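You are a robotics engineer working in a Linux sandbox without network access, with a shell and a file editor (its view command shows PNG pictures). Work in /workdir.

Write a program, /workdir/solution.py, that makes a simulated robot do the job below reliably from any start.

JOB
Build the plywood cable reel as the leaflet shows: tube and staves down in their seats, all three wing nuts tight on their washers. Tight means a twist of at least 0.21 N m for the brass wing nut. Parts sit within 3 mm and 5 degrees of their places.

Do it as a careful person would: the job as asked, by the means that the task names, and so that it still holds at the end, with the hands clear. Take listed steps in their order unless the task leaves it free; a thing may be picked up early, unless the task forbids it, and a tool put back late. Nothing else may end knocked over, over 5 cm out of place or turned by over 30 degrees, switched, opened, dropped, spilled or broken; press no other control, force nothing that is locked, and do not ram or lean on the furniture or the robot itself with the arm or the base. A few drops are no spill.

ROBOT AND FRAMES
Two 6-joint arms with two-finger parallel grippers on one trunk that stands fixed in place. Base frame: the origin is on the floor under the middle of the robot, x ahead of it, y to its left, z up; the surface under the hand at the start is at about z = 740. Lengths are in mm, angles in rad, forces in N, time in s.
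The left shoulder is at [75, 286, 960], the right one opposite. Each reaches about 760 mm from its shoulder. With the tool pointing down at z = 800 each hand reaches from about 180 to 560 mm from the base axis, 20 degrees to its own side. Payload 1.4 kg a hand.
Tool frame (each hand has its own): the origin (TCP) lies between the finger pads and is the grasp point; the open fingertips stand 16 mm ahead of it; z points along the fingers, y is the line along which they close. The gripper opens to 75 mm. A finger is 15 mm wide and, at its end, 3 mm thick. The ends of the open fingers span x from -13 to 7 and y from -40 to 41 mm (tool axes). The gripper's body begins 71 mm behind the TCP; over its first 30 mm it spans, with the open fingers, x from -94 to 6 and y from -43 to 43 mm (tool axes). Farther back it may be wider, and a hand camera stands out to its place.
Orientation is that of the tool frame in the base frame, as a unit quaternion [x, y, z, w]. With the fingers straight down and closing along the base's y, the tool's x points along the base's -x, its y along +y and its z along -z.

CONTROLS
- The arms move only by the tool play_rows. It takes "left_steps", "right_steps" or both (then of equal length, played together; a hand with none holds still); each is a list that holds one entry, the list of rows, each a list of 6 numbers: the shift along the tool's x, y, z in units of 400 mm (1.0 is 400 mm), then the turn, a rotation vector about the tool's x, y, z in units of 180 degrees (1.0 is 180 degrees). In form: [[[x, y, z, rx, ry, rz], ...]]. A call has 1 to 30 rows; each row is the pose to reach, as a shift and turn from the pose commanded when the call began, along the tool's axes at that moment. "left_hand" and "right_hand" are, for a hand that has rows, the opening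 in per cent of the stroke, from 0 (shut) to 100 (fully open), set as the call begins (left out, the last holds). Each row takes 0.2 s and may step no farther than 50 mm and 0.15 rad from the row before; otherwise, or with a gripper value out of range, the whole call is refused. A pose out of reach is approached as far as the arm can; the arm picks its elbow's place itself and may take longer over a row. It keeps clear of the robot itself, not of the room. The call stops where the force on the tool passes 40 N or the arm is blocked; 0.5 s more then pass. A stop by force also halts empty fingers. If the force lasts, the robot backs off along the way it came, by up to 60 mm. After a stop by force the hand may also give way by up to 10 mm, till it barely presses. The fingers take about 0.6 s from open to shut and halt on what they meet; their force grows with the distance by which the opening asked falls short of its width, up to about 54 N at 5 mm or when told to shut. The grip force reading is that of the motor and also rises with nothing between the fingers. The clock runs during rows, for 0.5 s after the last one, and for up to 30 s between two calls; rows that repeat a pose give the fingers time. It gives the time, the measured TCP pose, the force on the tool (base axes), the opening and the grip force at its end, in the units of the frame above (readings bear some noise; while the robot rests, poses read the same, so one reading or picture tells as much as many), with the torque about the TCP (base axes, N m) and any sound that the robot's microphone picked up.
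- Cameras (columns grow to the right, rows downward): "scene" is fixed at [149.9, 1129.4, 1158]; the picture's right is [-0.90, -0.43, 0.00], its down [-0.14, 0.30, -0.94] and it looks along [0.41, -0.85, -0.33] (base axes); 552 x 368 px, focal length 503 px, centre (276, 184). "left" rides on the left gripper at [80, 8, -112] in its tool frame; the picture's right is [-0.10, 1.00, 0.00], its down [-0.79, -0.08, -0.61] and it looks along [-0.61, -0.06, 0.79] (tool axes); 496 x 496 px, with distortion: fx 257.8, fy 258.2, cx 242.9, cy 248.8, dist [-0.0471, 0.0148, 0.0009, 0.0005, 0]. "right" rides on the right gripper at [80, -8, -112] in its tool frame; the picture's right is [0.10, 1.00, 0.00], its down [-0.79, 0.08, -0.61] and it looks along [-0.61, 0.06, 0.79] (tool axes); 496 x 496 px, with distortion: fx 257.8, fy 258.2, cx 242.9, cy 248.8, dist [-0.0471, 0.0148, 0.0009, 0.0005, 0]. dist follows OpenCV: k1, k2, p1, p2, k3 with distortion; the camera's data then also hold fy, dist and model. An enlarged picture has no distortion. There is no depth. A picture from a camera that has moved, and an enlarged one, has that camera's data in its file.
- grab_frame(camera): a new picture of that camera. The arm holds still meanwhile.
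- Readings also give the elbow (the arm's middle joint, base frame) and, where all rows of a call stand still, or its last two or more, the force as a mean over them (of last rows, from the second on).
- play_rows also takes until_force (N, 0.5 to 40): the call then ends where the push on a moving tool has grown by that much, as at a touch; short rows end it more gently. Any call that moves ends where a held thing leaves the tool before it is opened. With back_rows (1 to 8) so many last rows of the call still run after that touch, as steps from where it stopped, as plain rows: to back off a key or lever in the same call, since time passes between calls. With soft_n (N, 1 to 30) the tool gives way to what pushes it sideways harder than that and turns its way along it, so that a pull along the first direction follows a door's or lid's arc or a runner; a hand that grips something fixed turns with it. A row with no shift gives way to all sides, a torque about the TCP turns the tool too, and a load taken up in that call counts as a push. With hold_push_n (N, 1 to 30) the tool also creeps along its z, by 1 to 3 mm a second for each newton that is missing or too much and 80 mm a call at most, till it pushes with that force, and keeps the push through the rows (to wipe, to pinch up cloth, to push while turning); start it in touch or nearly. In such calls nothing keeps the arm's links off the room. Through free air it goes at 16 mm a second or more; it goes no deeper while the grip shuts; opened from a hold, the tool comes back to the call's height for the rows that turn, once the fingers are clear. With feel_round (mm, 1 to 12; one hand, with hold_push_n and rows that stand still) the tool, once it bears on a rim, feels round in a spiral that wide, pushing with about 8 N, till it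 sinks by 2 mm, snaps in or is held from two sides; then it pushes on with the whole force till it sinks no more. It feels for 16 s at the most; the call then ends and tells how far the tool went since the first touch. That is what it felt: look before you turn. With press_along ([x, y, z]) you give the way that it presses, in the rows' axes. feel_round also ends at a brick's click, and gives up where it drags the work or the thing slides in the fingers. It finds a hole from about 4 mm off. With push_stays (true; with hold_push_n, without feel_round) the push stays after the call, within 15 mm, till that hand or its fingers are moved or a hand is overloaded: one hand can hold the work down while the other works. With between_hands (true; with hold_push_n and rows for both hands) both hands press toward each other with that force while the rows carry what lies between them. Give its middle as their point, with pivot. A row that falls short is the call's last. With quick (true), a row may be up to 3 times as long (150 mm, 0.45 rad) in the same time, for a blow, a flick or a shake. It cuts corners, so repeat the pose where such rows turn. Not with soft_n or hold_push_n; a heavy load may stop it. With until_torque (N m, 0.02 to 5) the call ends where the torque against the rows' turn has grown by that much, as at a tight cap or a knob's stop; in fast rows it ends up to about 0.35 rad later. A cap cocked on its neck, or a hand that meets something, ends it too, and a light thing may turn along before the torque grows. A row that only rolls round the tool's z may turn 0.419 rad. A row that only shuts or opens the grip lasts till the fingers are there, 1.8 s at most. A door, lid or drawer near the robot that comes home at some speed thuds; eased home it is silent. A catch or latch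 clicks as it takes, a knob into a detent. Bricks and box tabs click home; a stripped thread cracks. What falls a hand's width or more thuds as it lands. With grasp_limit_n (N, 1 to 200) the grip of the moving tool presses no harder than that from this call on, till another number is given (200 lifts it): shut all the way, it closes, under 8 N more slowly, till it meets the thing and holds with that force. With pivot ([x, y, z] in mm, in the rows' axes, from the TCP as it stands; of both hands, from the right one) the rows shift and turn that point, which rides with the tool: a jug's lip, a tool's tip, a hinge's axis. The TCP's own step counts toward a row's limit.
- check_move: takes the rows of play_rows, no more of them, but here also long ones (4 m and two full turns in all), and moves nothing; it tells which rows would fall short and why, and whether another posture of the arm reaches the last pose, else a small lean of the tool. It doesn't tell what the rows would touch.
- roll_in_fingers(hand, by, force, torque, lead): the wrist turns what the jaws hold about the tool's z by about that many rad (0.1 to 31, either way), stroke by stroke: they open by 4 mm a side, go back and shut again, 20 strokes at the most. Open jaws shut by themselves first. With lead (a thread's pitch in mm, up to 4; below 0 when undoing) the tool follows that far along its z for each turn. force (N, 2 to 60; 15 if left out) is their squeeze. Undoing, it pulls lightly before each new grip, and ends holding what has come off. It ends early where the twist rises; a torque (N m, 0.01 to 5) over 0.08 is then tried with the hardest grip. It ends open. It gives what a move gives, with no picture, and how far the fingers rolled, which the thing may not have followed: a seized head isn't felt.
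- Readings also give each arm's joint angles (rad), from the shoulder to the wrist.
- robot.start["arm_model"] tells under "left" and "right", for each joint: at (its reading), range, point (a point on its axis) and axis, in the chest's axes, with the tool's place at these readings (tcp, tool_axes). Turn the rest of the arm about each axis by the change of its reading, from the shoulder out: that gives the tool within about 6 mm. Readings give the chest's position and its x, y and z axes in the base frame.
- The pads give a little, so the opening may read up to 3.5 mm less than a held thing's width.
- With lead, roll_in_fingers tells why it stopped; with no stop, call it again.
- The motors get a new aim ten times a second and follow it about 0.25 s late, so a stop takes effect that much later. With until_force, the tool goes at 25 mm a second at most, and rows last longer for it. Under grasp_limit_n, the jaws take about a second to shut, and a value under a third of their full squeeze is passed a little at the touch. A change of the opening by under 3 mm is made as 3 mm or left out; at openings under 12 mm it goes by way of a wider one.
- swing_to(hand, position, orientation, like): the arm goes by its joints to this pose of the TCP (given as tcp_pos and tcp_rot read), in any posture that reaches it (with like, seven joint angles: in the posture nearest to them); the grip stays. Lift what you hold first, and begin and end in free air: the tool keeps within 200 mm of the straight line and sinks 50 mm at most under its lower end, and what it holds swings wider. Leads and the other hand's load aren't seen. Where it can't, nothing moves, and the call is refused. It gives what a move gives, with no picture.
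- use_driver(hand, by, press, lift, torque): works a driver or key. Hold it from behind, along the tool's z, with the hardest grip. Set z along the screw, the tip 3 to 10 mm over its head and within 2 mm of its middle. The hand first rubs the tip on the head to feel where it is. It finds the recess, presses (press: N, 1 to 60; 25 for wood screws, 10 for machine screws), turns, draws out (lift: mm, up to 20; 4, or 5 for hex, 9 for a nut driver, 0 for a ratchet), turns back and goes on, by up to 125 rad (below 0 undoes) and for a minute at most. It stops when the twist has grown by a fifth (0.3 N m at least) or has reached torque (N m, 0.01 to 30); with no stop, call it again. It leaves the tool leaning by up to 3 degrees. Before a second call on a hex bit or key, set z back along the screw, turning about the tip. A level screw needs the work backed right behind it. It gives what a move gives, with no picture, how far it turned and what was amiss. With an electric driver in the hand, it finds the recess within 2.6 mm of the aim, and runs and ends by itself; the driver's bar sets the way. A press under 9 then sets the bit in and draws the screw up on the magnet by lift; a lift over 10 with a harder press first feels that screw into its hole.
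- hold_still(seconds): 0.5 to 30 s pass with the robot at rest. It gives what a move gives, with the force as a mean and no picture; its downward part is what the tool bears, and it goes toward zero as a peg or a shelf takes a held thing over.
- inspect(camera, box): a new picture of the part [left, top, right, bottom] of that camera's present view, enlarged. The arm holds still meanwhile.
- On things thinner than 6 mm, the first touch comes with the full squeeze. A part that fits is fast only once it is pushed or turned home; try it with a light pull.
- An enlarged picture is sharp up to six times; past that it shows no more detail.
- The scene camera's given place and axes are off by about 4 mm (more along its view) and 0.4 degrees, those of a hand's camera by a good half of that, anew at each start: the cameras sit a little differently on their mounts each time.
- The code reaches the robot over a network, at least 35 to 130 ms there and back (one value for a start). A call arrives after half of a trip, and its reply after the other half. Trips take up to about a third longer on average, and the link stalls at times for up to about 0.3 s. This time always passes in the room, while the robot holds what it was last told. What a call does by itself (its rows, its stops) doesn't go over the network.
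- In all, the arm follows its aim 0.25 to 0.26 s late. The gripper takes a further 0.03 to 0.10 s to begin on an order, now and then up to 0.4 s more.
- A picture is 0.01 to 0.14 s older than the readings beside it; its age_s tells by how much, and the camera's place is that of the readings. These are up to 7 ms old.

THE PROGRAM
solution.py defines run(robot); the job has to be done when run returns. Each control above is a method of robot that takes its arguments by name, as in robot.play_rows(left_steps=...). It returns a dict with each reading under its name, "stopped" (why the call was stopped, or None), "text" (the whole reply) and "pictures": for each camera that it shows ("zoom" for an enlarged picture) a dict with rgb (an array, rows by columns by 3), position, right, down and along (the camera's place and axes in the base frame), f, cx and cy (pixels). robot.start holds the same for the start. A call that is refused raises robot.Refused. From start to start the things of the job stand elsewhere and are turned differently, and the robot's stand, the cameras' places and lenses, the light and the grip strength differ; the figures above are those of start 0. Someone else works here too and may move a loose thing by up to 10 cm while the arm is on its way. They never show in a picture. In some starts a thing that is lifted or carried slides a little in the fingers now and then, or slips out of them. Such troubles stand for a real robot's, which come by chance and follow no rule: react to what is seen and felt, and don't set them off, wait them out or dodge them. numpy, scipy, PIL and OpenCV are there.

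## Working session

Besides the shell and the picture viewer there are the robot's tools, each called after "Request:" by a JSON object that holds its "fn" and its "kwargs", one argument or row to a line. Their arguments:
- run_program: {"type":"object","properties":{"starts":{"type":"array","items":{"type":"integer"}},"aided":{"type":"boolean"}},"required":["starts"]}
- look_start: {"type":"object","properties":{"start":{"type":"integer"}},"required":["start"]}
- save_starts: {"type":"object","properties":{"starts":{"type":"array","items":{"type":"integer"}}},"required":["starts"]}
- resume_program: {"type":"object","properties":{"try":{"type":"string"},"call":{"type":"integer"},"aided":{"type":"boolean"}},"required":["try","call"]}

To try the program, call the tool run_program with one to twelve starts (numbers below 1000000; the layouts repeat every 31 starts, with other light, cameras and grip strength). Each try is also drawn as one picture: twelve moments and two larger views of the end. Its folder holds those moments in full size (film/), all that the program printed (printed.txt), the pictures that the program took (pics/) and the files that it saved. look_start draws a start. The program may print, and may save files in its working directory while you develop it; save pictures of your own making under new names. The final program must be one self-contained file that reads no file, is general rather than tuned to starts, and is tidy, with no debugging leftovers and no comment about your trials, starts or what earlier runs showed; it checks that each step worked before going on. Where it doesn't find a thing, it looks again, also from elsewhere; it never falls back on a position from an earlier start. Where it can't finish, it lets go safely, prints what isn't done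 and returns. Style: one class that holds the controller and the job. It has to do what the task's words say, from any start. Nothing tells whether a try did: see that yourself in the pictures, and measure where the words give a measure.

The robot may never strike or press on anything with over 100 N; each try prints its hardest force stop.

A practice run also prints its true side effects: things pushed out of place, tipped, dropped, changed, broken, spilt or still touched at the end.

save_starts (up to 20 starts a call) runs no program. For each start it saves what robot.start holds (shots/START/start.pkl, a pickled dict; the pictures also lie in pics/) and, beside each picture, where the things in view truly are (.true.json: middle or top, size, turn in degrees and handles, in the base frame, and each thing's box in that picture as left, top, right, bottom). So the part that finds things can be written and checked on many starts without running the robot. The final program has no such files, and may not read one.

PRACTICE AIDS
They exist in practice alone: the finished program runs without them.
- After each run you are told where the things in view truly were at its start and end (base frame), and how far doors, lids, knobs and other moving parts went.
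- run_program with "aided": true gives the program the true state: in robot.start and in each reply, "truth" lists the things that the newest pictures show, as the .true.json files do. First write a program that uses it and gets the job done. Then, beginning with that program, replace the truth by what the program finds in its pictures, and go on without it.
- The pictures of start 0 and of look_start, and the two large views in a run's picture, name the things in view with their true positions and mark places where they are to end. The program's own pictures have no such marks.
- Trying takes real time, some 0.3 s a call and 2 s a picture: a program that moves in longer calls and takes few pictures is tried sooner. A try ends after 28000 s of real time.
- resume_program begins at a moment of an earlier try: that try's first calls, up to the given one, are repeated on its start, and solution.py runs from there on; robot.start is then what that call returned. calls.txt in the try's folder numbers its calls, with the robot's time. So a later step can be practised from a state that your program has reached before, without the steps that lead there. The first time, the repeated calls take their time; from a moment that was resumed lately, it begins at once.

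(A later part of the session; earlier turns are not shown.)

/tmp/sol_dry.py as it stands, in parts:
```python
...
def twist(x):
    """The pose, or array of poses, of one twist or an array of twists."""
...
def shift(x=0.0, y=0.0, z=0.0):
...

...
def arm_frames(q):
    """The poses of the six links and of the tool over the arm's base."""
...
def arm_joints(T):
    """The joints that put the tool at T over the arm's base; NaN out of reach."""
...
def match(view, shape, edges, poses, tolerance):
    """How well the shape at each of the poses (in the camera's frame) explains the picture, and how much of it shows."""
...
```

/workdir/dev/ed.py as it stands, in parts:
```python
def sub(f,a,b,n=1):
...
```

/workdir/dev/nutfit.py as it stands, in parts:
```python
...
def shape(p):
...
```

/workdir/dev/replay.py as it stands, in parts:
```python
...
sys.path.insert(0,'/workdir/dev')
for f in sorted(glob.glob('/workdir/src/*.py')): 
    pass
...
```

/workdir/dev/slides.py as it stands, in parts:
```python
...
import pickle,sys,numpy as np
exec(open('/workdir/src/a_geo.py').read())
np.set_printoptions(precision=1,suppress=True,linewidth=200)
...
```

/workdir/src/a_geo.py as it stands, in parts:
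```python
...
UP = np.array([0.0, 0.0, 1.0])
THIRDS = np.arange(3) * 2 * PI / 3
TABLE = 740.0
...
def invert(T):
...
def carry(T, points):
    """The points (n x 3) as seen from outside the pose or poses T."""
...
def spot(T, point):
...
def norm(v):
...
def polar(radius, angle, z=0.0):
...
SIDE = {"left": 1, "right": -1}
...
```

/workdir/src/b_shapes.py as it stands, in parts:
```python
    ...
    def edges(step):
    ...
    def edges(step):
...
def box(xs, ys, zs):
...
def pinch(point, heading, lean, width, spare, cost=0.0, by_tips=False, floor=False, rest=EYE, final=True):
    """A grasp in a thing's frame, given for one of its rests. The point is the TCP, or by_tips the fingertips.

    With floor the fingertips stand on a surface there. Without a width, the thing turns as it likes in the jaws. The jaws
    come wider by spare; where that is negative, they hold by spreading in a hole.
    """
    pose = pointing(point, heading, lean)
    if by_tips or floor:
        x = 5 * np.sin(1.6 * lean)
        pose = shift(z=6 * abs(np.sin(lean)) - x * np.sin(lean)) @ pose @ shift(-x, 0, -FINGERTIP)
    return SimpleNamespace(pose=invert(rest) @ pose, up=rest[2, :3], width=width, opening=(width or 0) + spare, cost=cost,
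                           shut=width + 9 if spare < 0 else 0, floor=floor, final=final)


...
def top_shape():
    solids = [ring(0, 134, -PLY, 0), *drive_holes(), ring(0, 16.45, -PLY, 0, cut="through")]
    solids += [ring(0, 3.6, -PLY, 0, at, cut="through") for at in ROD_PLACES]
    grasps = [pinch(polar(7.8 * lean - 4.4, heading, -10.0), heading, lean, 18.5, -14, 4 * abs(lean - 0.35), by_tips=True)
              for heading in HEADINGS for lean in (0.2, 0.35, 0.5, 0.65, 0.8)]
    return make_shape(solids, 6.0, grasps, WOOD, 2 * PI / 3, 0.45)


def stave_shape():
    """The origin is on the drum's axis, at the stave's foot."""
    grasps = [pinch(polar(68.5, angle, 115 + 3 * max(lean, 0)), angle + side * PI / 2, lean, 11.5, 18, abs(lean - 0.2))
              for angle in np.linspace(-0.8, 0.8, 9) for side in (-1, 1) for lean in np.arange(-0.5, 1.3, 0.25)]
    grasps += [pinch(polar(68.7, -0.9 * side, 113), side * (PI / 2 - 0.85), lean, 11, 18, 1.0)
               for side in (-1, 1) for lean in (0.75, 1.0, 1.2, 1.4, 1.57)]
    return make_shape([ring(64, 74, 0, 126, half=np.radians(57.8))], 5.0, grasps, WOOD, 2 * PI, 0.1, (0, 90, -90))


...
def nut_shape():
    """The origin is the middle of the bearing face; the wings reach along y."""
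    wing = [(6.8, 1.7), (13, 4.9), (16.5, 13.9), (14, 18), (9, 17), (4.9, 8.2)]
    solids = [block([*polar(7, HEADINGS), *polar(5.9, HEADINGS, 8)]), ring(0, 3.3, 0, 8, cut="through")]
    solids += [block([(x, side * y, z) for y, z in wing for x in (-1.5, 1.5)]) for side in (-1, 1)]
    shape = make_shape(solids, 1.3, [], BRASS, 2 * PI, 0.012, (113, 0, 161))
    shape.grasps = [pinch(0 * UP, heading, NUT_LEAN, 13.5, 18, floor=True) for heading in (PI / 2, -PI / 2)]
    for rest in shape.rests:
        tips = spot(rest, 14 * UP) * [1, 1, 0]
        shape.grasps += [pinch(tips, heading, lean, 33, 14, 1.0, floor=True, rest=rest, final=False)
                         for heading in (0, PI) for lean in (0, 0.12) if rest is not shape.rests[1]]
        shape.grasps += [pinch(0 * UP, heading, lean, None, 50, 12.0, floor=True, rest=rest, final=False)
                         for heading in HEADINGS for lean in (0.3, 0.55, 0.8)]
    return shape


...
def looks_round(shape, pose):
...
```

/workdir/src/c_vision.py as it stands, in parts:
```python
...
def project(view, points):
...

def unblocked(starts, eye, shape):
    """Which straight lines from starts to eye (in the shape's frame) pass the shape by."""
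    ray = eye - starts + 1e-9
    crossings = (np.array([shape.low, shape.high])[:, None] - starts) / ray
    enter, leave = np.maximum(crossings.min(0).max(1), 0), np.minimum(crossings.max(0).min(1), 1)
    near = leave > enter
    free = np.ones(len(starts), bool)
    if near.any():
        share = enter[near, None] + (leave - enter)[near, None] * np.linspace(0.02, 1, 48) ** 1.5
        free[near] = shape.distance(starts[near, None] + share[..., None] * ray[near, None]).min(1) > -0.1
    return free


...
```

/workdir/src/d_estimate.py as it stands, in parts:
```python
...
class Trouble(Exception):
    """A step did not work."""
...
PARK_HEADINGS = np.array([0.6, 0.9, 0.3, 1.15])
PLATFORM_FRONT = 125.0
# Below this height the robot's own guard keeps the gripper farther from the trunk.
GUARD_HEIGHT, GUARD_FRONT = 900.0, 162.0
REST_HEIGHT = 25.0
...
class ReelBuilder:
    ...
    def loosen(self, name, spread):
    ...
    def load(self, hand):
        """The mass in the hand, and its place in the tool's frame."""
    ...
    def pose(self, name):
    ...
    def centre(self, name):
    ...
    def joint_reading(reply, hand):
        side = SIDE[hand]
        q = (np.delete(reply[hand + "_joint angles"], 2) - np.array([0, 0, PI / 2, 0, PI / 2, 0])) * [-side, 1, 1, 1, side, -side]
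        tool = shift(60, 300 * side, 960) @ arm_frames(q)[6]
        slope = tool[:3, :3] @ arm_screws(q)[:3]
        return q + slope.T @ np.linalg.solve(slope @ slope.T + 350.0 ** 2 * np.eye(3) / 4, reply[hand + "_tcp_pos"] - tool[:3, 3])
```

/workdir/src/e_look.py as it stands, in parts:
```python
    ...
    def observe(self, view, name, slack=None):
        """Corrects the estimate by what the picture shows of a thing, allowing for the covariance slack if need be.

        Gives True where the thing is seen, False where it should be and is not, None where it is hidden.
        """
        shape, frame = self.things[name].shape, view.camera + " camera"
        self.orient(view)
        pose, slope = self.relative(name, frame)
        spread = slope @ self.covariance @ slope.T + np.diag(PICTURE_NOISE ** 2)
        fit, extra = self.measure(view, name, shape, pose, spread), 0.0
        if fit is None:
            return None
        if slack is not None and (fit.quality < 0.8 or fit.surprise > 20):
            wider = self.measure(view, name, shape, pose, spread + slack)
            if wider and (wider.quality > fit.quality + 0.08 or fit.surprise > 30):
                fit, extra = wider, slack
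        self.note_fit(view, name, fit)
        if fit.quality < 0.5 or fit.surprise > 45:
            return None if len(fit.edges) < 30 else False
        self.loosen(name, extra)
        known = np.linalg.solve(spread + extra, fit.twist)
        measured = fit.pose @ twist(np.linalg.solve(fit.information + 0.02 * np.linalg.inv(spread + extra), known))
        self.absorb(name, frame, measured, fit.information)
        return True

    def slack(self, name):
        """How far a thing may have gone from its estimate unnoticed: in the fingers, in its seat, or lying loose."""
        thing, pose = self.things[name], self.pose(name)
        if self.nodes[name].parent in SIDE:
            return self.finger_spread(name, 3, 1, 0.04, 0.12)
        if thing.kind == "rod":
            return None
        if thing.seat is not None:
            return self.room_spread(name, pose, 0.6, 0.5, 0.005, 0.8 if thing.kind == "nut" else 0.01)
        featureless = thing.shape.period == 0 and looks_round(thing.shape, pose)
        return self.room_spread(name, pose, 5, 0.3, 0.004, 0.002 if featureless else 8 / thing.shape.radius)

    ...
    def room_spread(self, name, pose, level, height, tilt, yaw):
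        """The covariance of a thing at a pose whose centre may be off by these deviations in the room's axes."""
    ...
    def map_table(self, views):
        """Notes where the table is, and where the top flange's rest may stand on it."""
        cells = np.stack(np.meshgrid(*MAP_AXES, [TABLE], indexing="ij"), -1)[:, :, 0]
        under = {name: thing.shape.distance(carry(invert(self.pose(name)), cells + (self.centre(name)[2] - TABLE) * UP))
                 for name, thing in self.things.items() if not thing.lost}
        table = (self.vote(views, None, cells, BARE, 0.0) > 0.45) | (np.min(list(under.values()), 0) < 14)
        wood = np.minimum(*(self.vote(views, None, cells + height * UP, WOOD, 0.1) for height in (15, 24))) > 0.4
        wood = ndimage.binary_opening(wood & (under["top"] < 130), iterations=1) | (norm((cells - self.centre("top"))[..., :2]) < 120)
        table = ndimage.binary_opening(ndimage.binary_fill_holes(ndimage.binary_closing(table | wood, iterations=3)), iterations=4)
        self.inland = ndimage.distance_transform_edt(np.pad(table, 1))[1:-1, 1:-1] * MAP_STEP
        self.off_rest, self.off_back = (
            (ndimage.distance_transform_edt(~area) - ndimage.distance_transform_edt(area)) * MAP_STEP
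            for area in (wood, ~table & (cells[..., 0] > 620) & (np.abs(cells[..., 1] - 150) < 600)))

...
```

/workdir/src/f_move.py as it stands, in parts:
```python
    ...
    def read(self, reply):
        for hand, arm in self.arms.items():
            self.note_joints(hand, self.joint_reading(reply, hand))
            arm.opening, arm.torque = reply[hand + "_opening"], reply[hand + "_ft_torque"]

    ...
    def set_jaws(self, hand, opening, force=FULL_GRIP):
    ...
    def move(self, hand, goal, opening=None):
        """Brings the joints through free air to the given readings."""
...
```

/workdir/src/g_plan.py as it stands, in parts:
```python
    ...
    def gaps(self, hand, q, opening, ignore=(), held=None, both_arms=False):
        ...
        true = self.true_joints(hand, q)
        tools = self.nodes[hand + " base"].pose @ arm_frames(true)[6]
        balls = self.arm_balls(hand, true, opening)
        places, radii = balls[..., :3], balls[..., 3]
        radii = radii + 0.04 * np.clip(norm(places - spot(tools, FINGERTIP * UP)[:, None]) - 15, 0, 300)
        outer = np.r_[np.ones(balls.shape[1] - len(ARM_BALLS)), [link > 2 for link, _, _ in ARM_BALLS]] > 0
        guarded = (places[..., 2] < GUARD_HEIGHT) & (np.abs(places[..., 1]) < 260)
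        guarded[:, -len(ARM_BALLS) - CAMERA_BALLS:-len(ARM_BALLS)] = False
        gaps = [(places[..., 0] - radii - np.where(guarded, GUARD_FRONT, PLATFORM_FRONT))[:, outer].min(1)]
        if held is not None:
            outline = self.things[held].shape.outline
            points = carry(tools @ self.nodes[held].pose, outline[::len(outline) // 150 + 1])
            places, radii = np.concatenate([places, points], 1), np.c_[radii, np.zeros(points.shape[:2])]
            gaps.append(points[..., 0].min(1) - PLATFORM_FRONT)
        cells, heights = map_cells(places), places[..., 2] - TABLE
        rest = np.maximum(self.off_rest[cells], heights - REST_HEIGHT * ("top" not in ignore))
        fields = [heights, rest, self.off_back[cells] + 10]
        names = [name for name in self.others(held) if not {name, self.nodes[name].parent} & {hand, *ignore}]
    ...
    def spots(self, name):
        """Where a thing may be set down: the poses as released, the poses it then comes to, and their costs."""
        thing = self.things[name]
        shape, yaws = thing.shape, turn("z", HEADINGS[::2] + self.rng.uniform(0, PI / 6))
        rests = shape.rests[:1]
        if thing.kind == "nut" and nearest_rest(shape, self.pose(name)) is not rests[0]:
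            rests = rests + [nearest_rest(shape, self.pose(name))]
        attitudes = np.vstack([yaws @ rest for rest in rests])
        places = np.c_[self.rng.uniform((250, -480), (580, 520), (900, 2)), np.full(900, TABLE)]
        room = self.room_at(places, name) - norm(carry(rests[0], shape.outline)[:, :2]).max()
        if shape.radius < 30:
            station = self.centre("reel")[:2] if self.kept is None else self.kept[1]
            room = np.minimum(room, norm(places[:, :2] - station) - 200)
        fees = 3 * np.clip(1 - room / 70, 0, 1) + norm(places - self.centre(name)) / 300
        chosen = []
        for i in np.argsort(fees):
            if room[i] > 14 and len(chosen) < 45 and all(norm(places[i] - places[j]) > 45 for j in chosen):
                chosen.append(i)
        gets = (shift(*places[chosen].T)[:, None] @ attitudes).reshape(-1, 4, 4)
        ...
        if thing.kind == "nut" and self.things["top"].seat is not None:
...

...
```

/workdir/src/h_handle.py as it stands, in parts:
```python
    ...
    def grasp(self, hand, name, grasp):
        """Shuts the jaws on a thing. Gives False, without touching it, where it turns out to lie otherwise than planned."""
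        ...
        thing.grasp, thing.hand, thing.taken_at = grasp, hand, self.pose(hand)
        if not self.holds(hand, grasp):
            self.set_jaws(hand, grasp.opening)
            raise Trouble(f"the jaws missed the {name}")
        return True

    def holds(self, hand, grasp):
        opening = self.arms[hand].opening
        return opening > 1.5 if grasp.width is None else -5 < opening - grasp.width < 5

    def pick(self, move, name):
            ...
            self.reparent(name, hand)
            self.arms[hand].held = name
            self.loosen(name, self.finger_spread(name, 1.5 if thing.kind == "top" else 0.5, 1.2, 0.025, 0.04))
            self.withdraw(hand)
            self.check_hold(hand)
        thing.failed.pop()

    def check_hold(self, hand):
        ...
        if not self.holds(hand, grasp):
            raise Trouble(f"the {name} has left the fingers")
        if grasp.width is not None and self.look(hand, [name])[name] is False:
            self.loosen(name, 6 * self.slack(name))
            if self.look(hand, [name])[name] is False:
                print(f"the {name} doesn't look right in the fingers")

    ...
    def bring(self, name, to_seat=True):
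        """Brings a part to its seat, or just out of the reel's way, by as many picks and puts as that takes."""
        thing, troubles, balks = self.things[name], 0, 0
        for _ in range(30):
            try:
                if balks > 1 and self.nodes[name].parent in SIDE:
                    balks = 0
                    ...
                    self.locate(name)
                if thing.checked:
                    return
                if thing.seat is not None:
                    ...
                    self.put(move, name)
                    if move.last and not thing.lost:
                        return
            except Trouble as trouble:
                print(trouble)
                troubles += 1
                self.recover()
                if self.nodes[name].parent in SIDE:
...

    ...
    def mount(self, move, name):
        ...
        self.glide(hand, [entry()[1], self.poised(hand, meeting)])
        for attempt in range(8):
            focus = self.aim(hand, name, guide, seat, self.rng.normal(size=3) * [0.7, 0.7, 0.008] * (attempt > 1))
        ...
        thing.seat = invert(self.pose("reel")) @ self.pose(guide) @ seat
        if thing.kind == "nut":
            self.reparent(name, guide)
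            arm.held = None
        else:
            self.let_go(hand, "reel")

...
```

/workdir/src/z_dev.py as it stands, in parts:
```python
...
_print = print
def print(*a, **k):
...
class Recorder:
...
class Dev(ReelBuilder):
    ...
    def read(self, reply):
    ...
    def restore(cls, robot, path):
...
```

View /workdir/v/a.png

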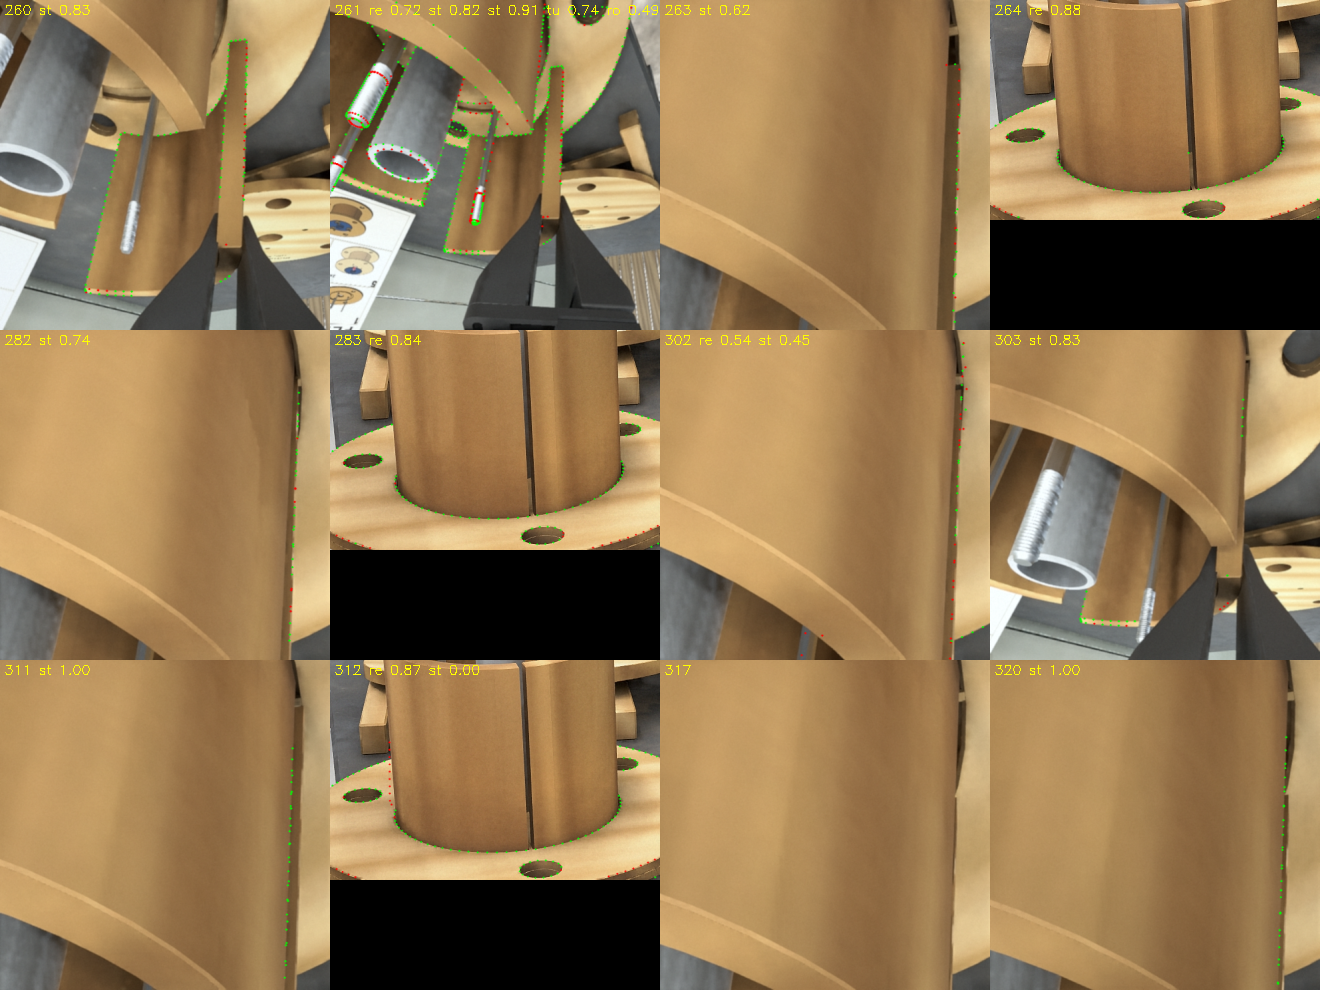

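```bash
cd /workdir; cat > dev/sv.py <<'E'
# per stave mount: grasp, attempts, edges seen by hand / scene camera in the last sighting before the first lowering
import pickle,re,sys,glob
for run in sorted(sum((glob.glob('/workdir/runs/'+a+'*') for a in sys.argv[1:]),[])):
    try: d=pickle.load(open(run+'/log.pkl','rb'))
    except Exception: continue
    L=open(run+'/steps.txt').read().split('\n'); out=[]; cur=None
    for l in L:
        m=re.match(r'\[(\d+) \S+ plan (stave \d) (\S+)/',l)
        if m and not m[3][1:] in('154',): g=m[3]
        if m: start=int(m[1]); first=None; tries=0
        m=re.match(r'\[(\d+) \S+ (stave \d) (lowered|pressed)',l)
        if m and m[3]=='lowered':
            tries+=1; first=first or int(m[1])
        elif m:
            f=[x for x in d['fits'] if start+4<x['n']<first-1 and x['name']==m[2]]
            h=[x['good'].sum() for x in f if x['camera']!='scene'][-1:]; s=[x['good'].sum() for x in f if x['camera']=='scene'][-1:]
            out.append('%s x%d h%d s%d'%(g,tries,sum(h),sum(s)))
    print(run[14:],' | '.join(out))
E
python3 dev/sv.py 026 027 028 029 030 031
```

```text
Traceback (most recent call last):
  File "/workdir/dev/sv.py", line 6, in <module>
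    L=open(run+'/steps.txt').read().split('\n'); out=[]; cur=None
      ~~~~^^^^^^^^^^^^^^^^^^
FileNotFoundError: [Errno 2] No such file or directory: '/workdir/runs/026_start26/steps.txt'
```

```bash
cd /workdir; sed -i "s|L=open(run+'/steps.txt')|L=open(run+('/steps.txt' if glob.glob(run+'/steps.txt') else '/printed.txt'))|" dev/sv.py; python3 dev/sv.py 026 027 028 029 030 031
```

```text
026_start26 r136 x1 h52 s0 | l136 x1 h64 s0 | r136 x1 h53 s0
026_start27 l136 x2 h54 s0 | l136 x1 h62 s0 | l136 x1 h12 s0
026_start29 r136 x1 h47 s0 | l136 x1 h55 s0 | r136 x2 h70 s0 | r136 x1 h48 s0
026_start30 l136 x1 h66 s0 | l136 x2 h56 s0 | l136 x5 h41 s0
030_start1 l136 x1 h52 s69 | l136 x1 h70 s46 | l136 x2 h60 s44
030_start13 l136 x1 h74 s50 | l136 x1 h62 s20 | r136 x1 h18 s51
030_start20 l136 x1 h68 s23 | r136 x1 h59 s1 | l136 x1 h0 s34
030_start7 l136 x1 h58 s98 | l136 x1 h53 s84 | l136 x1 h19 s64
031_start11 l12 x2 h69 s64 | l132 x1 h56 s0 | l12 x1 h0 s0
031_start12 r3 x1 h42 s36 | r12 x1 h39 s44 | r132 x4 h23 s0 | l132 x1 h0 s0
031_start25 l29 x2 h68 s79 | l132 x1 h66 s66 | l132 x1 h11 s52
031_start3 l132 x3 h64 s94 | l12 x1 h52 s65 | l132 x1 h15 s0
```

```bash
cd /workdir; cp -r src bak/031; cat dev/ed.py; cat > /tmp/e1.py <<'E'
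import sys; sys.path.insert(0,'/workdir/dev')
from ed import sub
B,D,E,G,H,I,J=['/workdir/src/'+f for f in ('b_shapes.py','d_estimate.py','e_look.py','g_plan.py','h_handle.py','i_nuts.py','j_job.py')]
sub(B,"shut=width + 9 if spare < 0 else 0","shut=width + 12 if spare < 0 else 0")
sub(B,"heading, lean, 18.5, -14, 4 * abs(lean - 0.35), by_tips=True)","heading, lean, 22, -17.5, 4 * abs(lean - 0.35), by_tips=True)")
sub(B,'''    """The origin is on the drum's axis, at the stave's foot."""
    grasps = [pinch(polar(68.5, angle, 115 + 3 * max(lean, 0)), angle + side * PI / 2, lean, 11.5, 18, abs(lean - 0.2))
''','''    """The origin is on the drum's axis, at the stave's foot. Grasps from which the camera sees that foot cost less."""
    grasps = [pinch(polar(68.5, angle, 115 + 3 * max(lean, 0)), angle + side * PI / 2, lean, 11.5, 18,
                    abs(lean - 0.2) + 2.5 * max(-side * angle, 0))
''')
sub(B,"lean, 11, 18, 1.0)","lean, 11, 18, 3.0)")
sub(B,'''        tips = spot(rest, 14 * UP) * [1, 1, 0]
        shape.grasps += [pinch(tips, heading, lean, 33, 14, 1.0, floor=True, rest=rest, final=False)
                         for heading in (0, PI) for lean in (0, 0.12) if rest is not shape.rests[1]]
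        shape.grasps += [pinch(0 * UP, heading, lean, None, 50, 12.0, floor=True, rest=rest, final=False)
                         for heading in HEADINGS for lean in (0.3, 0.55, 0.8)]
''','''        shape.grasps += [pinch(spot(rest, 14 * UP) * LEVEL, heading, lean, 33, 14, 1.0, floor=True, rest=rest, final=False)
                         for heading in (0, PI) for lean in (0, 0.12) if rest is not shape.rests[1]]
        shape.grasps += [pinch(spot(rest, (8 + 6 * across) * UP) * LEVEL, heading, lean, None, 50, 10 + 5 * across,
                               floor=True, rest=rest, final=False)
                         for heading, across in zip(HEADINGS, np.cos(HEADINGS) ** 2) for lean in (0.3, 0.55, 0.8)]
''')
sub('/workdir/src/a_geo.py',"THIRDS =","LEVEL = np.array([1.0, 1.0, 0.0])\nTHIRDS =")
sub(D,"PLATFORM_FRONT = 125.0\n","PLATFORM_FRONT = 125.0\nTRUNK_CORNER = np.array([86.0, 95.0])\n")
sub(G,'''[:, outer].min(1)]
''','''[:, outer].min(1),
                (norm(np.maximum(np.abs(places[..., :2]) - TRUNK_CORNER, 0)) - radii).min(1)]
''')
sub(G,'''        fees = 3 * np.clip(1 - room / 70, 0, 1) + norm(places - self.centre(name)) / 300
''','''        reach = np.min([norm((places - self.nodes[hand + " base"].pose[:3, 3])[:, :2]) for hand in SIDE], 0)
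        fees = 3 * np.clip(1 - room / 70, 0, 1) + norm(places - self.centre(name)) / 300 + np.maximum(reach - 440, 0) / 20
''')
sub(E,'''        featureless = thing.shape.period == 0 and looks_round(thing.shape, pose)
''','''        if thing.kind == "nut":
            return self.room_spread(name, pose, 5, 1, 0.12, 0.4)
        featureless = thing.shape.period == 0 and looks_round(thing.shape, pose)
''')
sub(E,"        if slack is not None and (fit.quality < 0.8 or fit.surprise > 20):","        if slack is not None and (fit.quality < 0.8 or fit.surprise > 20) and not sliver(view, fit):")
sub('/workdir/src/c_vision.py',"def unblocked(",'''def sliver(view, fit):
    """Whether the edges in sight lie along one line, which could be any line in the picture."""
    spreads = np.linalg.eigvalsh(np.cov(project(view, carry(fit.pose, fit.edges[:, 0])).T)) if len(fit.edges) > 3 else [1, 1]
    return spreads[0] < 0.004 * spreads[1]


def unblocked(''')
sub(H,'''        if not self.holds(hand, grasp):
            self.set_jaws(hand, grasp.opening)
''','''        if not self.grips_well(hand, grasp):
            self.set_jaws(hand, grasp.opening)
''')
sub(H,'''        opening = self.arms[hand].opening
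        return opening > 1.5 if grasp.width is None else -5 < opening - grasp.width < 5
''','''        """Whether anything keeps the jaws from where they were sent."""
        return abs(self.arms[hand].opening - grasp.shut) > (3.0 if grasp.shut else 1.0)

    def grips_well(self, hand, grasp):
        return self.holds(hand, grasp) and (grasp.width is None or abs(self.arms[hand].opening - grasp.width) < 5.5)
''')
sub(H,'''            self.arms[hand].held = name
            self.loosen(''','''            self.arms[hand].held = name
            if grasp.width is None:
                self.nodes[name].pose = invert(grasp.pose)
            self.loosen(''')
sub(H,'''            raise Trouble(f"the {name} has left the fingers")
''','''            raise Trouble(f"the {name} has left the fingers")
        if not self.grips_well(hand, grasp):
            raise Trouble(f"the {name} has shifted in the fingers")
''')
sub(H,'''        thing, troubles, balks = self.things[name], 0, 0
        for _ in range(30):
            try:
''','''        thing, troubles, balks, aside = self.things[name], 0, 0, False
        for _ in range(30):
            sought = thing.lost
            try:
''')
sub(H,"                if thing.checked:\n                    return","                if thing.checked or aside:\n                    return")
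sub(H,'''                    if move.last and not thing.lost:
                        return
            except Trouble as trouble:
                print(trouble)
                troubles += 1
''','''                    aside = move.last
            except Trouble as trouble:
                print(trouble)
                troubles += 5 if sought and thing.lost else 1
''')
sub(H,"        for attempt in range(8):","        for attempt in range(5):")
E
python3 /tmp/e1.py; cat dev/p5.py; cat dev/replay.py
```

```text
def sub(f,a,b,n=1):
    f='/workdir/src/'+f if not f.startswith(('/','src','dev')) else f
    s=open(f).read(); assert s.count(a)>=1,(f,a); assert n==0 or s.count(a)==n,(f,a,s.count(a)); open(f,'w').write(s.replace(a,b))
# kinematic dry run of the planner on a survey snapshot
exec(open('/workdir/dev/replay.py').read())
class R: n=0; t=0
print=_print
def park(b,h): b.arms[h].q=arm_joints(pointing(polar(250,0.6*SIDE[h],40),0.6*SIDE[h],0.2))
RT=[]
def go(b,h,tool,opening):
    park(b,OTHER[h]); q=b.solve(h,tool); t0=time.time(); rows=b.route(h,q,opening); RT.append((time.time()-t0,len(rows))); b.arms[h].q=q; return len(rows)
def bring(b,name,seat=True):
    out=[]; t0=time.time(); th=b.things[name]
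    for it in range(6):
        m=b.next_move(name,b.seats(name) if seat else None); 
        if it==0: c=b.chain[0][2]
        h=m.hand; g=m.grasp
        a=b.approach(name,b.lying(name),g.pose); n1=go(b,h,a[0],g.opening)
        b.anchor(name,h,invert(g.pose),np.ones(6)); b.arms[h].held=name; th.grasp=g
        tool=b.entry(name,m.place)[0]@g.pose if m.last and seat else b.approach(name,m.place,g.pose)[0]
        n2=go(b,h,tool,g.width or 20); b.arms[h].held=None
        lean=np.degrees(np.arccos(-a[0][2,2])); lean2=np.degrees(np.arccos(-tool[2,2]))
        out.append('%s%s(%.0f>%.0f,%d,%d)'%(h[0].upper(),'~' if g.width is None else '',lean,lean2,n1,n2))
        b.anchor(name,None,m.result,np.ones(6)); b.arms[h].q=b.solve(h,b.approach(name,b.entry(name,m.place)[-1] if m.last and seat else m.place,g.pose)[0])
        if m.last:
            if seat: b.reparent(name,'reel'); th.seat=b.nodes[name].pose
            break
    return '%s %.0f %s %.0fs'%(name,c,' '.join(out),time.time()-t0)
for s in map(int,sys.argv[1:]):
    b=Dev.restore(R(),glob.glob(f'/workdir/snaps/{s}/*.pkl')[0]); o=[]; b.say=lambda *a:0; s<12 and b.place_board()
    place,blk=b.choose_station(); b.kept=(b.centre('reel')[:2],place)
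    for name in blk:
        try: o.append(bring(b,name,False))
        except Trouble as e: o.append('!!! %s'%e)
    b.nodes['reel'].pose[:2,3]=place; b.kept=None
    for name in b.others(None):
        if kind_of(name)=='nut' and b.shaded(name):
            try: o.append('SHADE '+bring(b,name,False))
            except Trouble as e: o.append('!!! shade %s'%e)
    for name in ['tube','stave 0','stave 1','stave 2','top','hub','washer 0','washer 1','washer 2','nut 0','nut 1','nut 2']:
        try: o.append(bring(b,name))
        except Trouble as e:
            o.append('!!! %s %s'%(name,e)); 
            for a in b.arms.values(): a.held=None
            b.anchor(name,None,b.seats(name)[0],np.ones(6)); b.reparent(name,'reel'); b.things[name].seat=b.nodes[name].pose
    print(s,' | '.join(o),flush=True)
    print(s,'routes: max %.1fs mean %.2fs rows %.1f'%(max(r[0] for r in RT),np.mean([r[0] for r in RT]),np.mean([r[1] for r in RT]))); RT.clear()
import time,sys,glob,json,pickle,os
sys.path.insert(0,'/workdir/dev')
for f in sorted(glob.glob('/workdir/src/*.py')): 
    pass
_src=''.join(open(f).read() for f in sorted(glob.glob('/workdir/src/[a-z]_*.py')))
open('/tmp/all_%d.py'%os.getpid(),'w').write(_src)
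exec(compile(_src,'/tmp/all_%d.py'%os.getpid(),'exec'))
from mont import mont
class Replay:
    class Refused(Exception): pass
    def __init__(self,run):
        d=pickle.load(open(run+'/log.pkl','rb')); self.start=d['start']; self.log=d['log']; self.i=0
        self.pics=[f for f in sorted(glob.glob(run+'/pics/*.png')) if not os.path.basename(f).startswith('000')]; self.k=0
    def __getattr__(self,name):
        def call(**k):
            n,a,r=self.log[self.i]; self.i+=1
            assert n==name,(n,name,self.i)
            r=dict(r); r['pictures']={c:dict(p) for c,p in r.get('pictures',{}).items()}
            for p in r['pictures'].values():
                p['rgb']=cv2.imread(self.pics[self.k])[:,:,::-1].copy(); self.k+=1
            return r
        return call
NAMES={'bottom flange with tie rods':'reel','arbor tube':'tube','drum stave':'stave','top flange':'top','hub plate':'hub','wide washer':'washer','brass wing nut':'nut','hardware board':'board'}
def truth(start):
    out={}
    for f in glob.glob(f'/workdir/shots/{start%31}/pics/*.true.json'):
        for t in json.load(open(f))['things']: out[(t['name'],tuple(t['centre']))]=t
    return list(out.values())
def run_truth(b):
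    out={}
    for r in [b.robot.start]+[e[2] for e in b.robot.log]:
        for t in r.get('truth',[]): out[(t['name'],tuple(t['centre']))]=t
    return list(out.values())
def bbox_centre(b,name):
    sh=b.things[name].shape; return spot(b.pose(name),(sh.low+sh.high)/2+[0,0,11*(name=='reel')])
def compare(b,tr):
    out=[]; off=bbox_centre(b,'reel')-[x for x in tr if NAMES.get(x['name'])=='reel'][0]['centre']
    for name,t in b.things.items():
        c=bbox_centre(b,name)-off*(name!='reel'); cand=[x for x in tr if NAMES.get(x['name'])==t.kind]
        if not cand: out.append(f'{name}: ? {c.round()}'); continue
        x=min(cand,key=lambda x:norm(x['centre']-c)); P=b.pose(name)
        yaw=np.degrees(np.arctan2(P[1,0],P[0,0])); tilt=np.degrees(np.arccos(np.clip(P[2,2],-1,1)))
        e=c-x['centre']; dy={'reel':wrap(yaw-x['yaw']+90,120),'stave':wrap(yaw-x['yaw'],360),'nut':wrap(yaw-x['yaw']-90,360),'top':wrap(yaw-x['yaw']+90,120),'hub':wrap(yaw-x['yaw']+90,120)}.get(t.kind,0)
        if norm(e)>3.5 or abs(dy)>4 or abs(tilt-x['tilt'])>3: out.append(f"{name}:{e.round().astype(int).tolist()} dy{dy:.0f} t{tilt:.0f}/{x['tilt']}")
    return out
def overlay(b,v,k=1):
    im=cv2.resize(v.rgb,None,fx=k,fy=k,interpolation=cv2.INTER_CUBIC)
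    for name,t in b.things.items():
        Z=invert(v.pose)@b.pose(name); e=b.visible_edges(v,name,t.shape,Z)
        for u in project(v,carry(Z,e[:,0])): cv2.circle(im,tuple(int(x*4) for x in ((u+.5)*k-.5)),3,(0,255,0),-1,cv2.LINE_AA,2)
    return im
```

```bash
cd /workdir; python3 - <<'E'
import sys; sys.path.insert(0,'/workdir/dev')
from ed import sub
sub('b_shapes.py',"heading, lean, 22, -17.5, 4 * abs(lean - 0.35), by_tips=True)","heading, lean, 23.5, -19, 4 * abs(lean - 0.35), by_tips=True)")
E
cat > dev/mock.py <<'E'
# kinematic mock robot with stale pictures: smoke test of the trouble paths.  mock.py run snap what
exec(open('/workdir/dev/replay.py').read())
os.makedirs('/tmp/mock',exist_ok=True); os.chdir('/tmp/mock'); print=_print
class Mock:
    class Refused(Exception): pass
    def __init__(self,run,b=None):
        self.start=pickle.load(open(run+'/log.pkl','rb'))['start']; self.t=0; self.grip=None
    def attach(self,b):
        self.b=b; self.q={h:a.command.copy() for h,a in b.arms.items()}; self.o={h:a.opening for h,a in b.arms.items()}
    def tool(self,h): return self.b.arms[h].base@arm_frames(self.q[h])[6]
    def reply(self):
        r=dict(stopped=None,text='',t=self.t,pictures={})
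        for h,side in SIDE.items():
            q=self.q[h]*[-side,1,1,1,side,-side]+np.array([0,0,PI/2,0,PI/2,0])
            r.update({h+'_joint angles':np.insert(q,2,0).tolist(),h+'_tcp_pos':self.tool(h)[:3,3].tolist(),h+'_opening':self.o[h],h+'_ft_torque':[0,0,0.1]})
        return r
    def play_rows(self,**k):
        for h in SIDE:
            if h+'_steps' in k:
                rows=np.array(k[h+'_steps'][0]); assert 1<=len(rows)<=30 and np.isfinite(rows).all(); self.t+=0.5+0.2*len(rows)
                self.q[h]=arm_joints(arm_frames(self.q[h])[6]@twist(rows[-1]*[400,400,400,PI,PI,PI]))
                if h+'_hand' in k:
                    self.o[h]=k[h+'_hand']*.75
                    if self.grip and self.o[h]==0: self.o[h]=self.grip()
        return self.reply()
    def swing_to(self,hand,position,orientation):
        T=shift(*position); T[:3,:3]=Rotation.from_quat(orientation).as_matrix(); self.q[hand]=arm_joints(invert(self.b.arms[hand].base)@T); return self.reply()
    def pic(self,camera):
        p=dict(self.start['pictures'][camera])
        if camera in SIDE:
            T=self.tool(camera)@self.b.arms[camera].mount; p.update(position=T[:3,3],right=T[:3,0],down=T[:3,1],along=T[:3,2])
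        return p
    def grab_frame(self,camera): return dict(self.reply(),pictures={camera:self.pic(camera)})
    def inspect(self,camera,box):
        assert box[2]>box[0] and box[3]>box[1] and min(box)>=0; return dict(self.reply(),pictures={'zoom':self.pic(camera)})
def load(run,snap):
    m=Mock('/workdir/runs/'+run); b=Dev.restore(Recorder(m),'/workdir/runs/%s/snap_%04d.pkl'%(run,snap)); m.attach(b); b.say=lambda *a:_print('   ',*a); b.snapshot=b.dump=lambda *a:0
    return m,b
E
cat > /tmp/m1.py <<'E'
exec(open('/workdir/dev/mock.py').read())
def attempt(f,*a):
    t0=time.time()
    try: f(*a)
    except Trouble as e: print('TROUBLE',e)
    print('-- %s %s %.0fs calls %d'%(f.__name__,a,time.time()-t0,b.robot.n),flush=True)
w=sys.argv[1]
if w=='a':
    m,b=load('031_start11',591); attempt(b.bring,'nut 2'); attempt(b.finish)
    m,b=load('031_start11',32); attempt(b.bring,'tube'); attempt(b.locate_reel)
else:
    m,b=load('031_start11',210); attempt(b.bring,'top'); attempt(b.locate,'stave 0')
    m,b=load('031_start11',265); attempt(b.bring,'washer 0'); attempt(b.locate,'hub')
E
export OMP_NUM_THREADS=1; (timeout 560 python3 /tmp/m1.py a > /tmp/ma.txt 2>&1 &  timeout 560 python3 /tmp/m1.py b > /tmp/mb.txt 2>&1; wait); tail -n 30 /tmp/ma.txt /tmp/mb.txt
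```

```text
==> /tmp/ma.txt <==
    plan nut 2 r23/47 r2/22 l1/6
the nut 2 is not where it was
    RECOVER
no way to move the nut 2
    RECOVER
the nut 2 is nowhere to be seen
    RECOVER
    END nut 2 
TROUBLE the nut 2 could not be brought to its place
-- bring ('nut 2',) 58s calls 650
    RECOVER
    RECOVER
-- finish () 0s calls 652
    plan tube l216/12
the tube is not where it was
    RECOVER
    plan tube r8/17 l2/0
the tube is not where it was
    RECOVER
the tube is nowhere to be seen
    RECOVER
    END tube 
TROUBLE the tube could not be brought to its place
-- bring ('tube',) 56s calls 91
TROUBLE the flange is nowhere to be seen
-- locate_reel () 3s calls 119

==> /tmp/mb.txt <==
    plan top l119/3
the top is not where it was
    RECOVER
the top is nowhere to be seen
    RECOVER
    plan top r111/21 l109/8
the top is not where it was
    RECOVER
    END top 
TROUBLE the top could not be brought to its place
-- bring ('top',) 32s calls 270
-- locate ('stave 0',) 7s calls 275
    plan washer 0 l3/15
the washer 0 is not where it was
    RECOVER
    plan washer 0 r216/65 l144/26
the washer 0 is not where it was
    RECOVER
no way to move the washer 0
    RECOVER
    END washer 0 
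TROUBLE the washer 0 could not be brought to its place
-- bring ('washer 0',) 21s calls 302
TROUBLE the hub is nowhere to be seen
-- locate ('hub',) 5s calls 330
```

```bash
cd /workdir; export OMP_NUM_THREADS=1; (timeout 570 python3 dev/p5.py 0 1 2 3 4 5 6 7 8 9 10 11 12 13 > /tmp/pa.txt 2>&1 &  timeout 570 python3 dev/p5.py 14 15 16 17 18 19 20 21 22 23 26 27 29 30 > /tmp/pb.txt 2>&1; wait); grep -c routes /tmp/p[ab].txt; cat /tmp/pa.txt /tmp/pb.txt | grep -v routes | python3 -c "
import sys,re
for l in sys.stdin:
    p=l.strip().split(' | '); s=p[0].split()[0]; p[0]=p[0][len(s)+1:]
    print(s,' | '.join(re.sub(r',\d+,\d+\)',')',x) for x in p if '!!!' in x or 'SHADE' in x or '~' in x or x.startswith('stave')))
" | cut -c1-330
```

```text
/tmp/pa.txt:14
/tmp/pb.txt:14
0 stave 0 20 R(57>57) L(29>29) 1s | stave 1 6 L(43>43) 0s | stave 2 27 R(57>57) R(14>14) L(43>43) 1s | nut 0 44 R~(32>32) R(0>87) L(15>15) 7s
1 stave 0 16 R(0>0) L(43>43) 1s | stave 1 14 L(57>57) 0s | stave 2 63 R(14>14) R(43>43) L(29>29) 1s | nut 0 44 R~(46>46) R(0>95) L(15>15) 7s
2 stave 0 1 L(29>29) 0s | stave 1 7 L(43>43) 0s | stave 2 13 R(29>29) L(29>29) 1s
3 stave 0 12 R(14>14) L(29>29) 1s | stave 1 2 L(29>29) 0s | stave 2 12 R(43>43) L(29>29) 1s | nut 0 46 L~(46>46) R(0>95) L(15>15) 7s | !!! nut 1 no free way for the left arm
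4 stave 0 32 R(57>57) 0s | stave 1 12 L(57>57) 1s | stave 2 10 L(43>43) 0s
5 stave 0 4 L(29>29) 0s | stave 1 31 R(57>57) 1s | stave 2 8 L(43>43) 0s
6 stave 0 2 L(29>29) 0s | stave 1 14 R(29>29) L(29>29) 1s | stave 2 11 R(14>14) L(29>29) 1s | nut 0 43 R~(46>46) R(0>87) L(15>15) 8s | nut 1 45 L~(46>46) R(0>87) L(15>15) 7s
7 stave 0 13 L(57>57) 0s | stave 1 13 R(14>14) L(43>43) 1s | stave 2 15 R(43>43) L(29>29) 1s | nut 1 47 L~(46>46) R(0>95) L(15>15) 7s
8 stave 0 5 L(43>43) 0s | stave 1 13 R(43>43) 1s | stave 2 16 R(43>43) L(43>43) 1s | nut 2 49 R~(46>46) R(0>87) L(15>15) 6s
9 stave 0 19 R(72>72) L(29>29) 1s | stave 1 21 R(57>57) L(29>29) 0s | stave 2 15 R(15>14) L(43>43) 1s
10 stave 0 5 L(43>43) 0s | stave 1 3 L(29>29) 0s | stave 2 13 R(43>43) L(29>29) 1s | nut 0 44 R~(46>46) R(0>95) L(15>15) 6s
11 stave 0 16 L(57>57) 0s | stave 1 12 R(14>14) L(29>29) 1s | stave 2 24 R(72>72) R(14>14) L(43>43) 1s | nut 2 46 R~(46>46) R(0>95) L(15>15) 5s
12 nut 0 19 R~(17>17) 0s | stave 0 0 R(14>14) 0s | stave 1 2 R(29>29) 1s | stave 2 5 R(43>43) 0s | !!! nut 2 no way to move the nut 2
13 stave 0 10 L(43>43) 0s | stave 1 13 R(14>14) L(29>29) 1s | !!! stave 2 no free way for the left arm | nut 0 44 R~(17>17) R(0>95) L(15>15) 6s | nut 2 47 L~(32>32) R(0>95) L(15>15) 6s
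14 stave 0 3 L(29>29) 0s | stave 1 6 L(43>43) 0s | stave 2 24 R(72>72) R(14>14) L(29>29) 1s | nut 0 45 L~(46>46) L(0>87) L(15>15) 6s
15 stave 0 13 L(57>57) 1s | stave 1 13 L(72>72) L(14>14) 1s | stave 2 13 R(14>14) L(29>29) 1s | nut 1 47 R~(46>46) R(0>87) L(15>15) 7s
16 stave 0 5 L(43>43) 0s | stave 1 9 L(43>43) 0s | stave 2 15 R(43>43) L(29>29) 1s | nut 1 49 L~(46>46) R(0>87) L(15>15) 6s
17 stave 0 20 R(57>57) L(29>29) 1s | stave 1 13 L(72>72) L(14>14) 1s | stave 2 13 L(57>57) 0s
18 stave 0 6 L(43>43) 0s | stave 1 20 R(15>14) L(43>43) 1s | stave 2 23 R(57>57) L(29>29) 1s
19 stave 0 3 L(29>29) 0s | stave 1 13 R(43>43) L(29>29) 1s | stave 2 12 R(14>14) L(29>29) 1s | nut 1 50 L~(46>46) R(0>87) L(15>15) 7s
20 stave 0 16 R(43>43) 0s | stave 1 5 L(29>29) 0s | stave 2 19 R(57>57) L(43>43) 1s
21 stave 0 3 L(29>29) 0s | stave 1 2 L(29>29) 0s | stave 2 14 R(57>57) L(29>29) 1s | nut 1 44 R~(46>46) R(0>95) L(15>15) 6s | nut 2 34 R~(46>46) L(15>15) 7s
22 stave 0 5 L(43>43) 0s | stave 1 13 L(57>57) 1s | stave 2 16 R(43>43) L(43>43) 1s | nut 2 50 L~(46>46) R(0>87) L(15>15) 7s
23 stave 0 5 L(43>43) 0s | stave 1 14 R(29>29) L(29>29) 1s | stave 2 12 R(14>14) L(29>29) 1s | nut 1 44 R~(46>46) R(0>87) L(15>15) 6s
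26 stave 0 2 L(29>29) 0s | stave 1 14 R(29>29) L(29>29) 1s | stave 2 13 R(14>14) L(29>29) 1s
27 stave 0 10 L(43>43) 0s | stave 1 15 R(57>57) L(29>29) 0s | stave 2 13 R(14>14) L(29>29) 1s
29 stave 0 5 R(29>29) 0s | stave 1 3 R(14>14) 0s | stave 2 2 L(29>29) 0s
30 stave 0 20 L(57>57) L(43>43) 1s | stave 1 21 R(72>72) L(43>43) 1s | stave 2 16 R(14>14) L(43>43) 0s
```

```bash
cd /workdir; cat dev/p7.py; cat dev/p8.py; grep -E "^(3|12|13|1) " /tmp/pa.txt | cut -c1-700
```

```text
# dry run up to a named part, then pickle-less interactive debugging:  exec after setting S (layout) and UPTO
src=open('/workdir/dev/p5.py').read(); exec(src[:src.index('for s in map')])
def upto(s,stop):
    b=Dev.restore(R(),glob.glob(f'/workdir/snaps/{s}/*.pkl')[0]); b.say=lambda *a:0; b.place_board()
    place,blk=b.choose_station(); b.kept=(b.centre('reel')[:2],place)
    for name in blk: bring(b,name,False)
    b.nodes['reel'].pose[:2,3]=place; b.kept=None
    for name in ['tube','stave 0','stave 1','stave 2','top','hub','washer 0','washer 1','washer 2','nut 0','nut 1','nut 2']:
        if name==stop: return b
        if name.startswith('nut') or FULL: bring(b,name); continue
        b.anchor(name,None,b.seats(name)[0],np.ones(6)); b.reparent(name,'reel'); b.things[name].seat=b.nodes[name].pose
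FULL=False
def labels(b,hand,ignore=(),held=None):
    return ['platform']+['heldplat']*(held is not None)+['table','rest','back']+[n for n in b.others(held) if not {n,b.nodes[n].parent}&{hand,*ignore}]
def why(b,hand,q,opening,ignore=(),held=None,both=False):
    g=b.gaps(hand,np.atleast_2d(q),opening,ignore,held,both).min(1); L=labels(b,hand,ignore,held); L+=['arm']*(len(g)-len(L))
    return ' '.join('%s:%.0f'%(L[i],g[i]) for i in np.argsort(g)[:3])
exec(open('/workdir/dev/p7.py').read())
def blockers(b,name):
    P=b.pose(name); G=b.things[name].shape.grasps
    for h in SIDE:
        res=[]
        for i,g in enumerate(G):
            if g.floor and P[2,:3]@g.up<0.97: continue
            tools=np.array(b.approach(name,P,g.pose)); q=b.solve(h,tools)
            if joint_slack(q).min()<0.035: continue
            gp=b.gaps(h,q,g.opening,[name]).min()
            res.append((-gp,i,why(b,h,q,g.opening,[name]),'lean %.0f'%np.degrees(np.arccos(-tools[0][2,2])),b.own_cost(name,g.pose[None],g.opening)[0]))
        print('  ',name,h,len(res),sorted(res)[:3] and [r[1:] for r in sorted(res)[:3]], 'best up %.3f'%max(P[2,:3]@g.up for g in G))
if __name__=='__main__':
  for s,n in [(3,'nut 1'),(5,'nut 1'),(5,'nut 2'),(10,'nut 2'),(22,'nut 2'),(11,'stave 2')]:
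    b=upto(s,'tube'); print(s); blockers(b,n)
    if n.startswith('nut'): b=upto(s,'nut 0'); blockers(b,n)
1 tube 3 L(29>29,10,16) 1s | stave 0 16 R(0>0,13,36) L(43>43,24,14) 1s | stave 1 14 L(57>57,13,22) 0s | stave 2 63 R(14>14,15,13) R(43>43,7,13) L(29>29,18,14) 1s | top 1 L(12>20,25,16) 0s | hub 5 L(48>49,13,13) 0s | washer 0 16 L(23>23,11,11) 2s | washer 1 16 L(23>23,12,14) 2s | washer 2 16 L(23>23,13,10) 2s | nut 0 44 R~(46>46,21,12) R(0>95,15,20) L(15>15,12,14) 7s | nut 1 22 R(7>94,16,20) L(15>15,12,14) 4s | nut 2 22 R(0>95,12,20) L(15>15,12,14) 4s
1 routes: max 0.2s mean 0.04s rows 15.3
3 tube 4 L(43>43,12,18) 1s | stave 0 12 R(14>14,9,27) L(29>29,23,23) 1s | stave 1 2 L(29>29,15,11) 0s | stave 2 12 R(43>43,15,12) L(29>29,21,25) 1s | top 1 L(19>20,12,12) 0s | hub 4 L(43>43,11,13) 1s | washer 0 16 L(35>34,12,15) 2s | washer 1 16 L(35>34,18,17) 2s | washer 2 16 L(35>34,16,10) 2s | nut 0 46 L~(46>46,18,23) R(0>95,12,26) L(15>15,11,16) 7s | !!! nut 1 no free way for the left arm | nut 2 45 L(7>7,22,16) R(0>95,14,18) L(15>15,11,14) 8s
3 routes: max 0.3s mean 0.05s rows 16.1
12 hub 7 R(23>23,11,20) 0s | nut 0 19 R~(17>17,12,12) 0s | tube 4 L(43>43,15,20) 1s | stave 0 0 R(14>14,14,8) 0s | stave 1 2 R(29>29,20,23) 1s | stave 2 5 R(43>43,17,12) 0s | top 1 L(17>20,9,14) 0s | hub 4 R(23>23,8,15) 0s | washer 0 16 R(35>34,13,12) 2s | washer 1 16 R(35>34,11,12) 2s | washer 2 17 R(35>34,11,13) 1s | nut 0 21 R(0>87,12,17) L(15>15,15,9) 3s | nut 1 38 R(7>7,16,5) R(0>87,30,32) L(15>15,15,7) 5s | !!! nut 2 no way to move the nut 2
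12 routes: max 0.7s mean 0.05s rows 14.4
13 tube 4 L(43>43,11,11) 1s | stave 0 10 L(43>43,14,20) 0s | stave 1 13 R(14>14,19,15) L(29>29,23,11) 1s | !!! stave 2 no free way for the left arm | top 1 L(20>20,24,12) 0s | hub 4 L(34>34,11,13) 1s | washer 0 16 L(23>23,16,14) 2s | washer 1 16 L(23>23,14,15) 2s | washer 2 16 L(23>23,15,10) 2s | nut 0 44 R~(17>17,28,11) R(0>95,14,20) L(15>15,13,11) 6s | nut 1 34 R(7>7,17,26) R(0>95,30,21) L(15>15,13,11) 5s | nut 2 47 L~(32>32,27,18) R(0>95,26,19) L(15>15,13,9) 6s
13 routes: max 0.2s mean 0.03s rows 16.4
```

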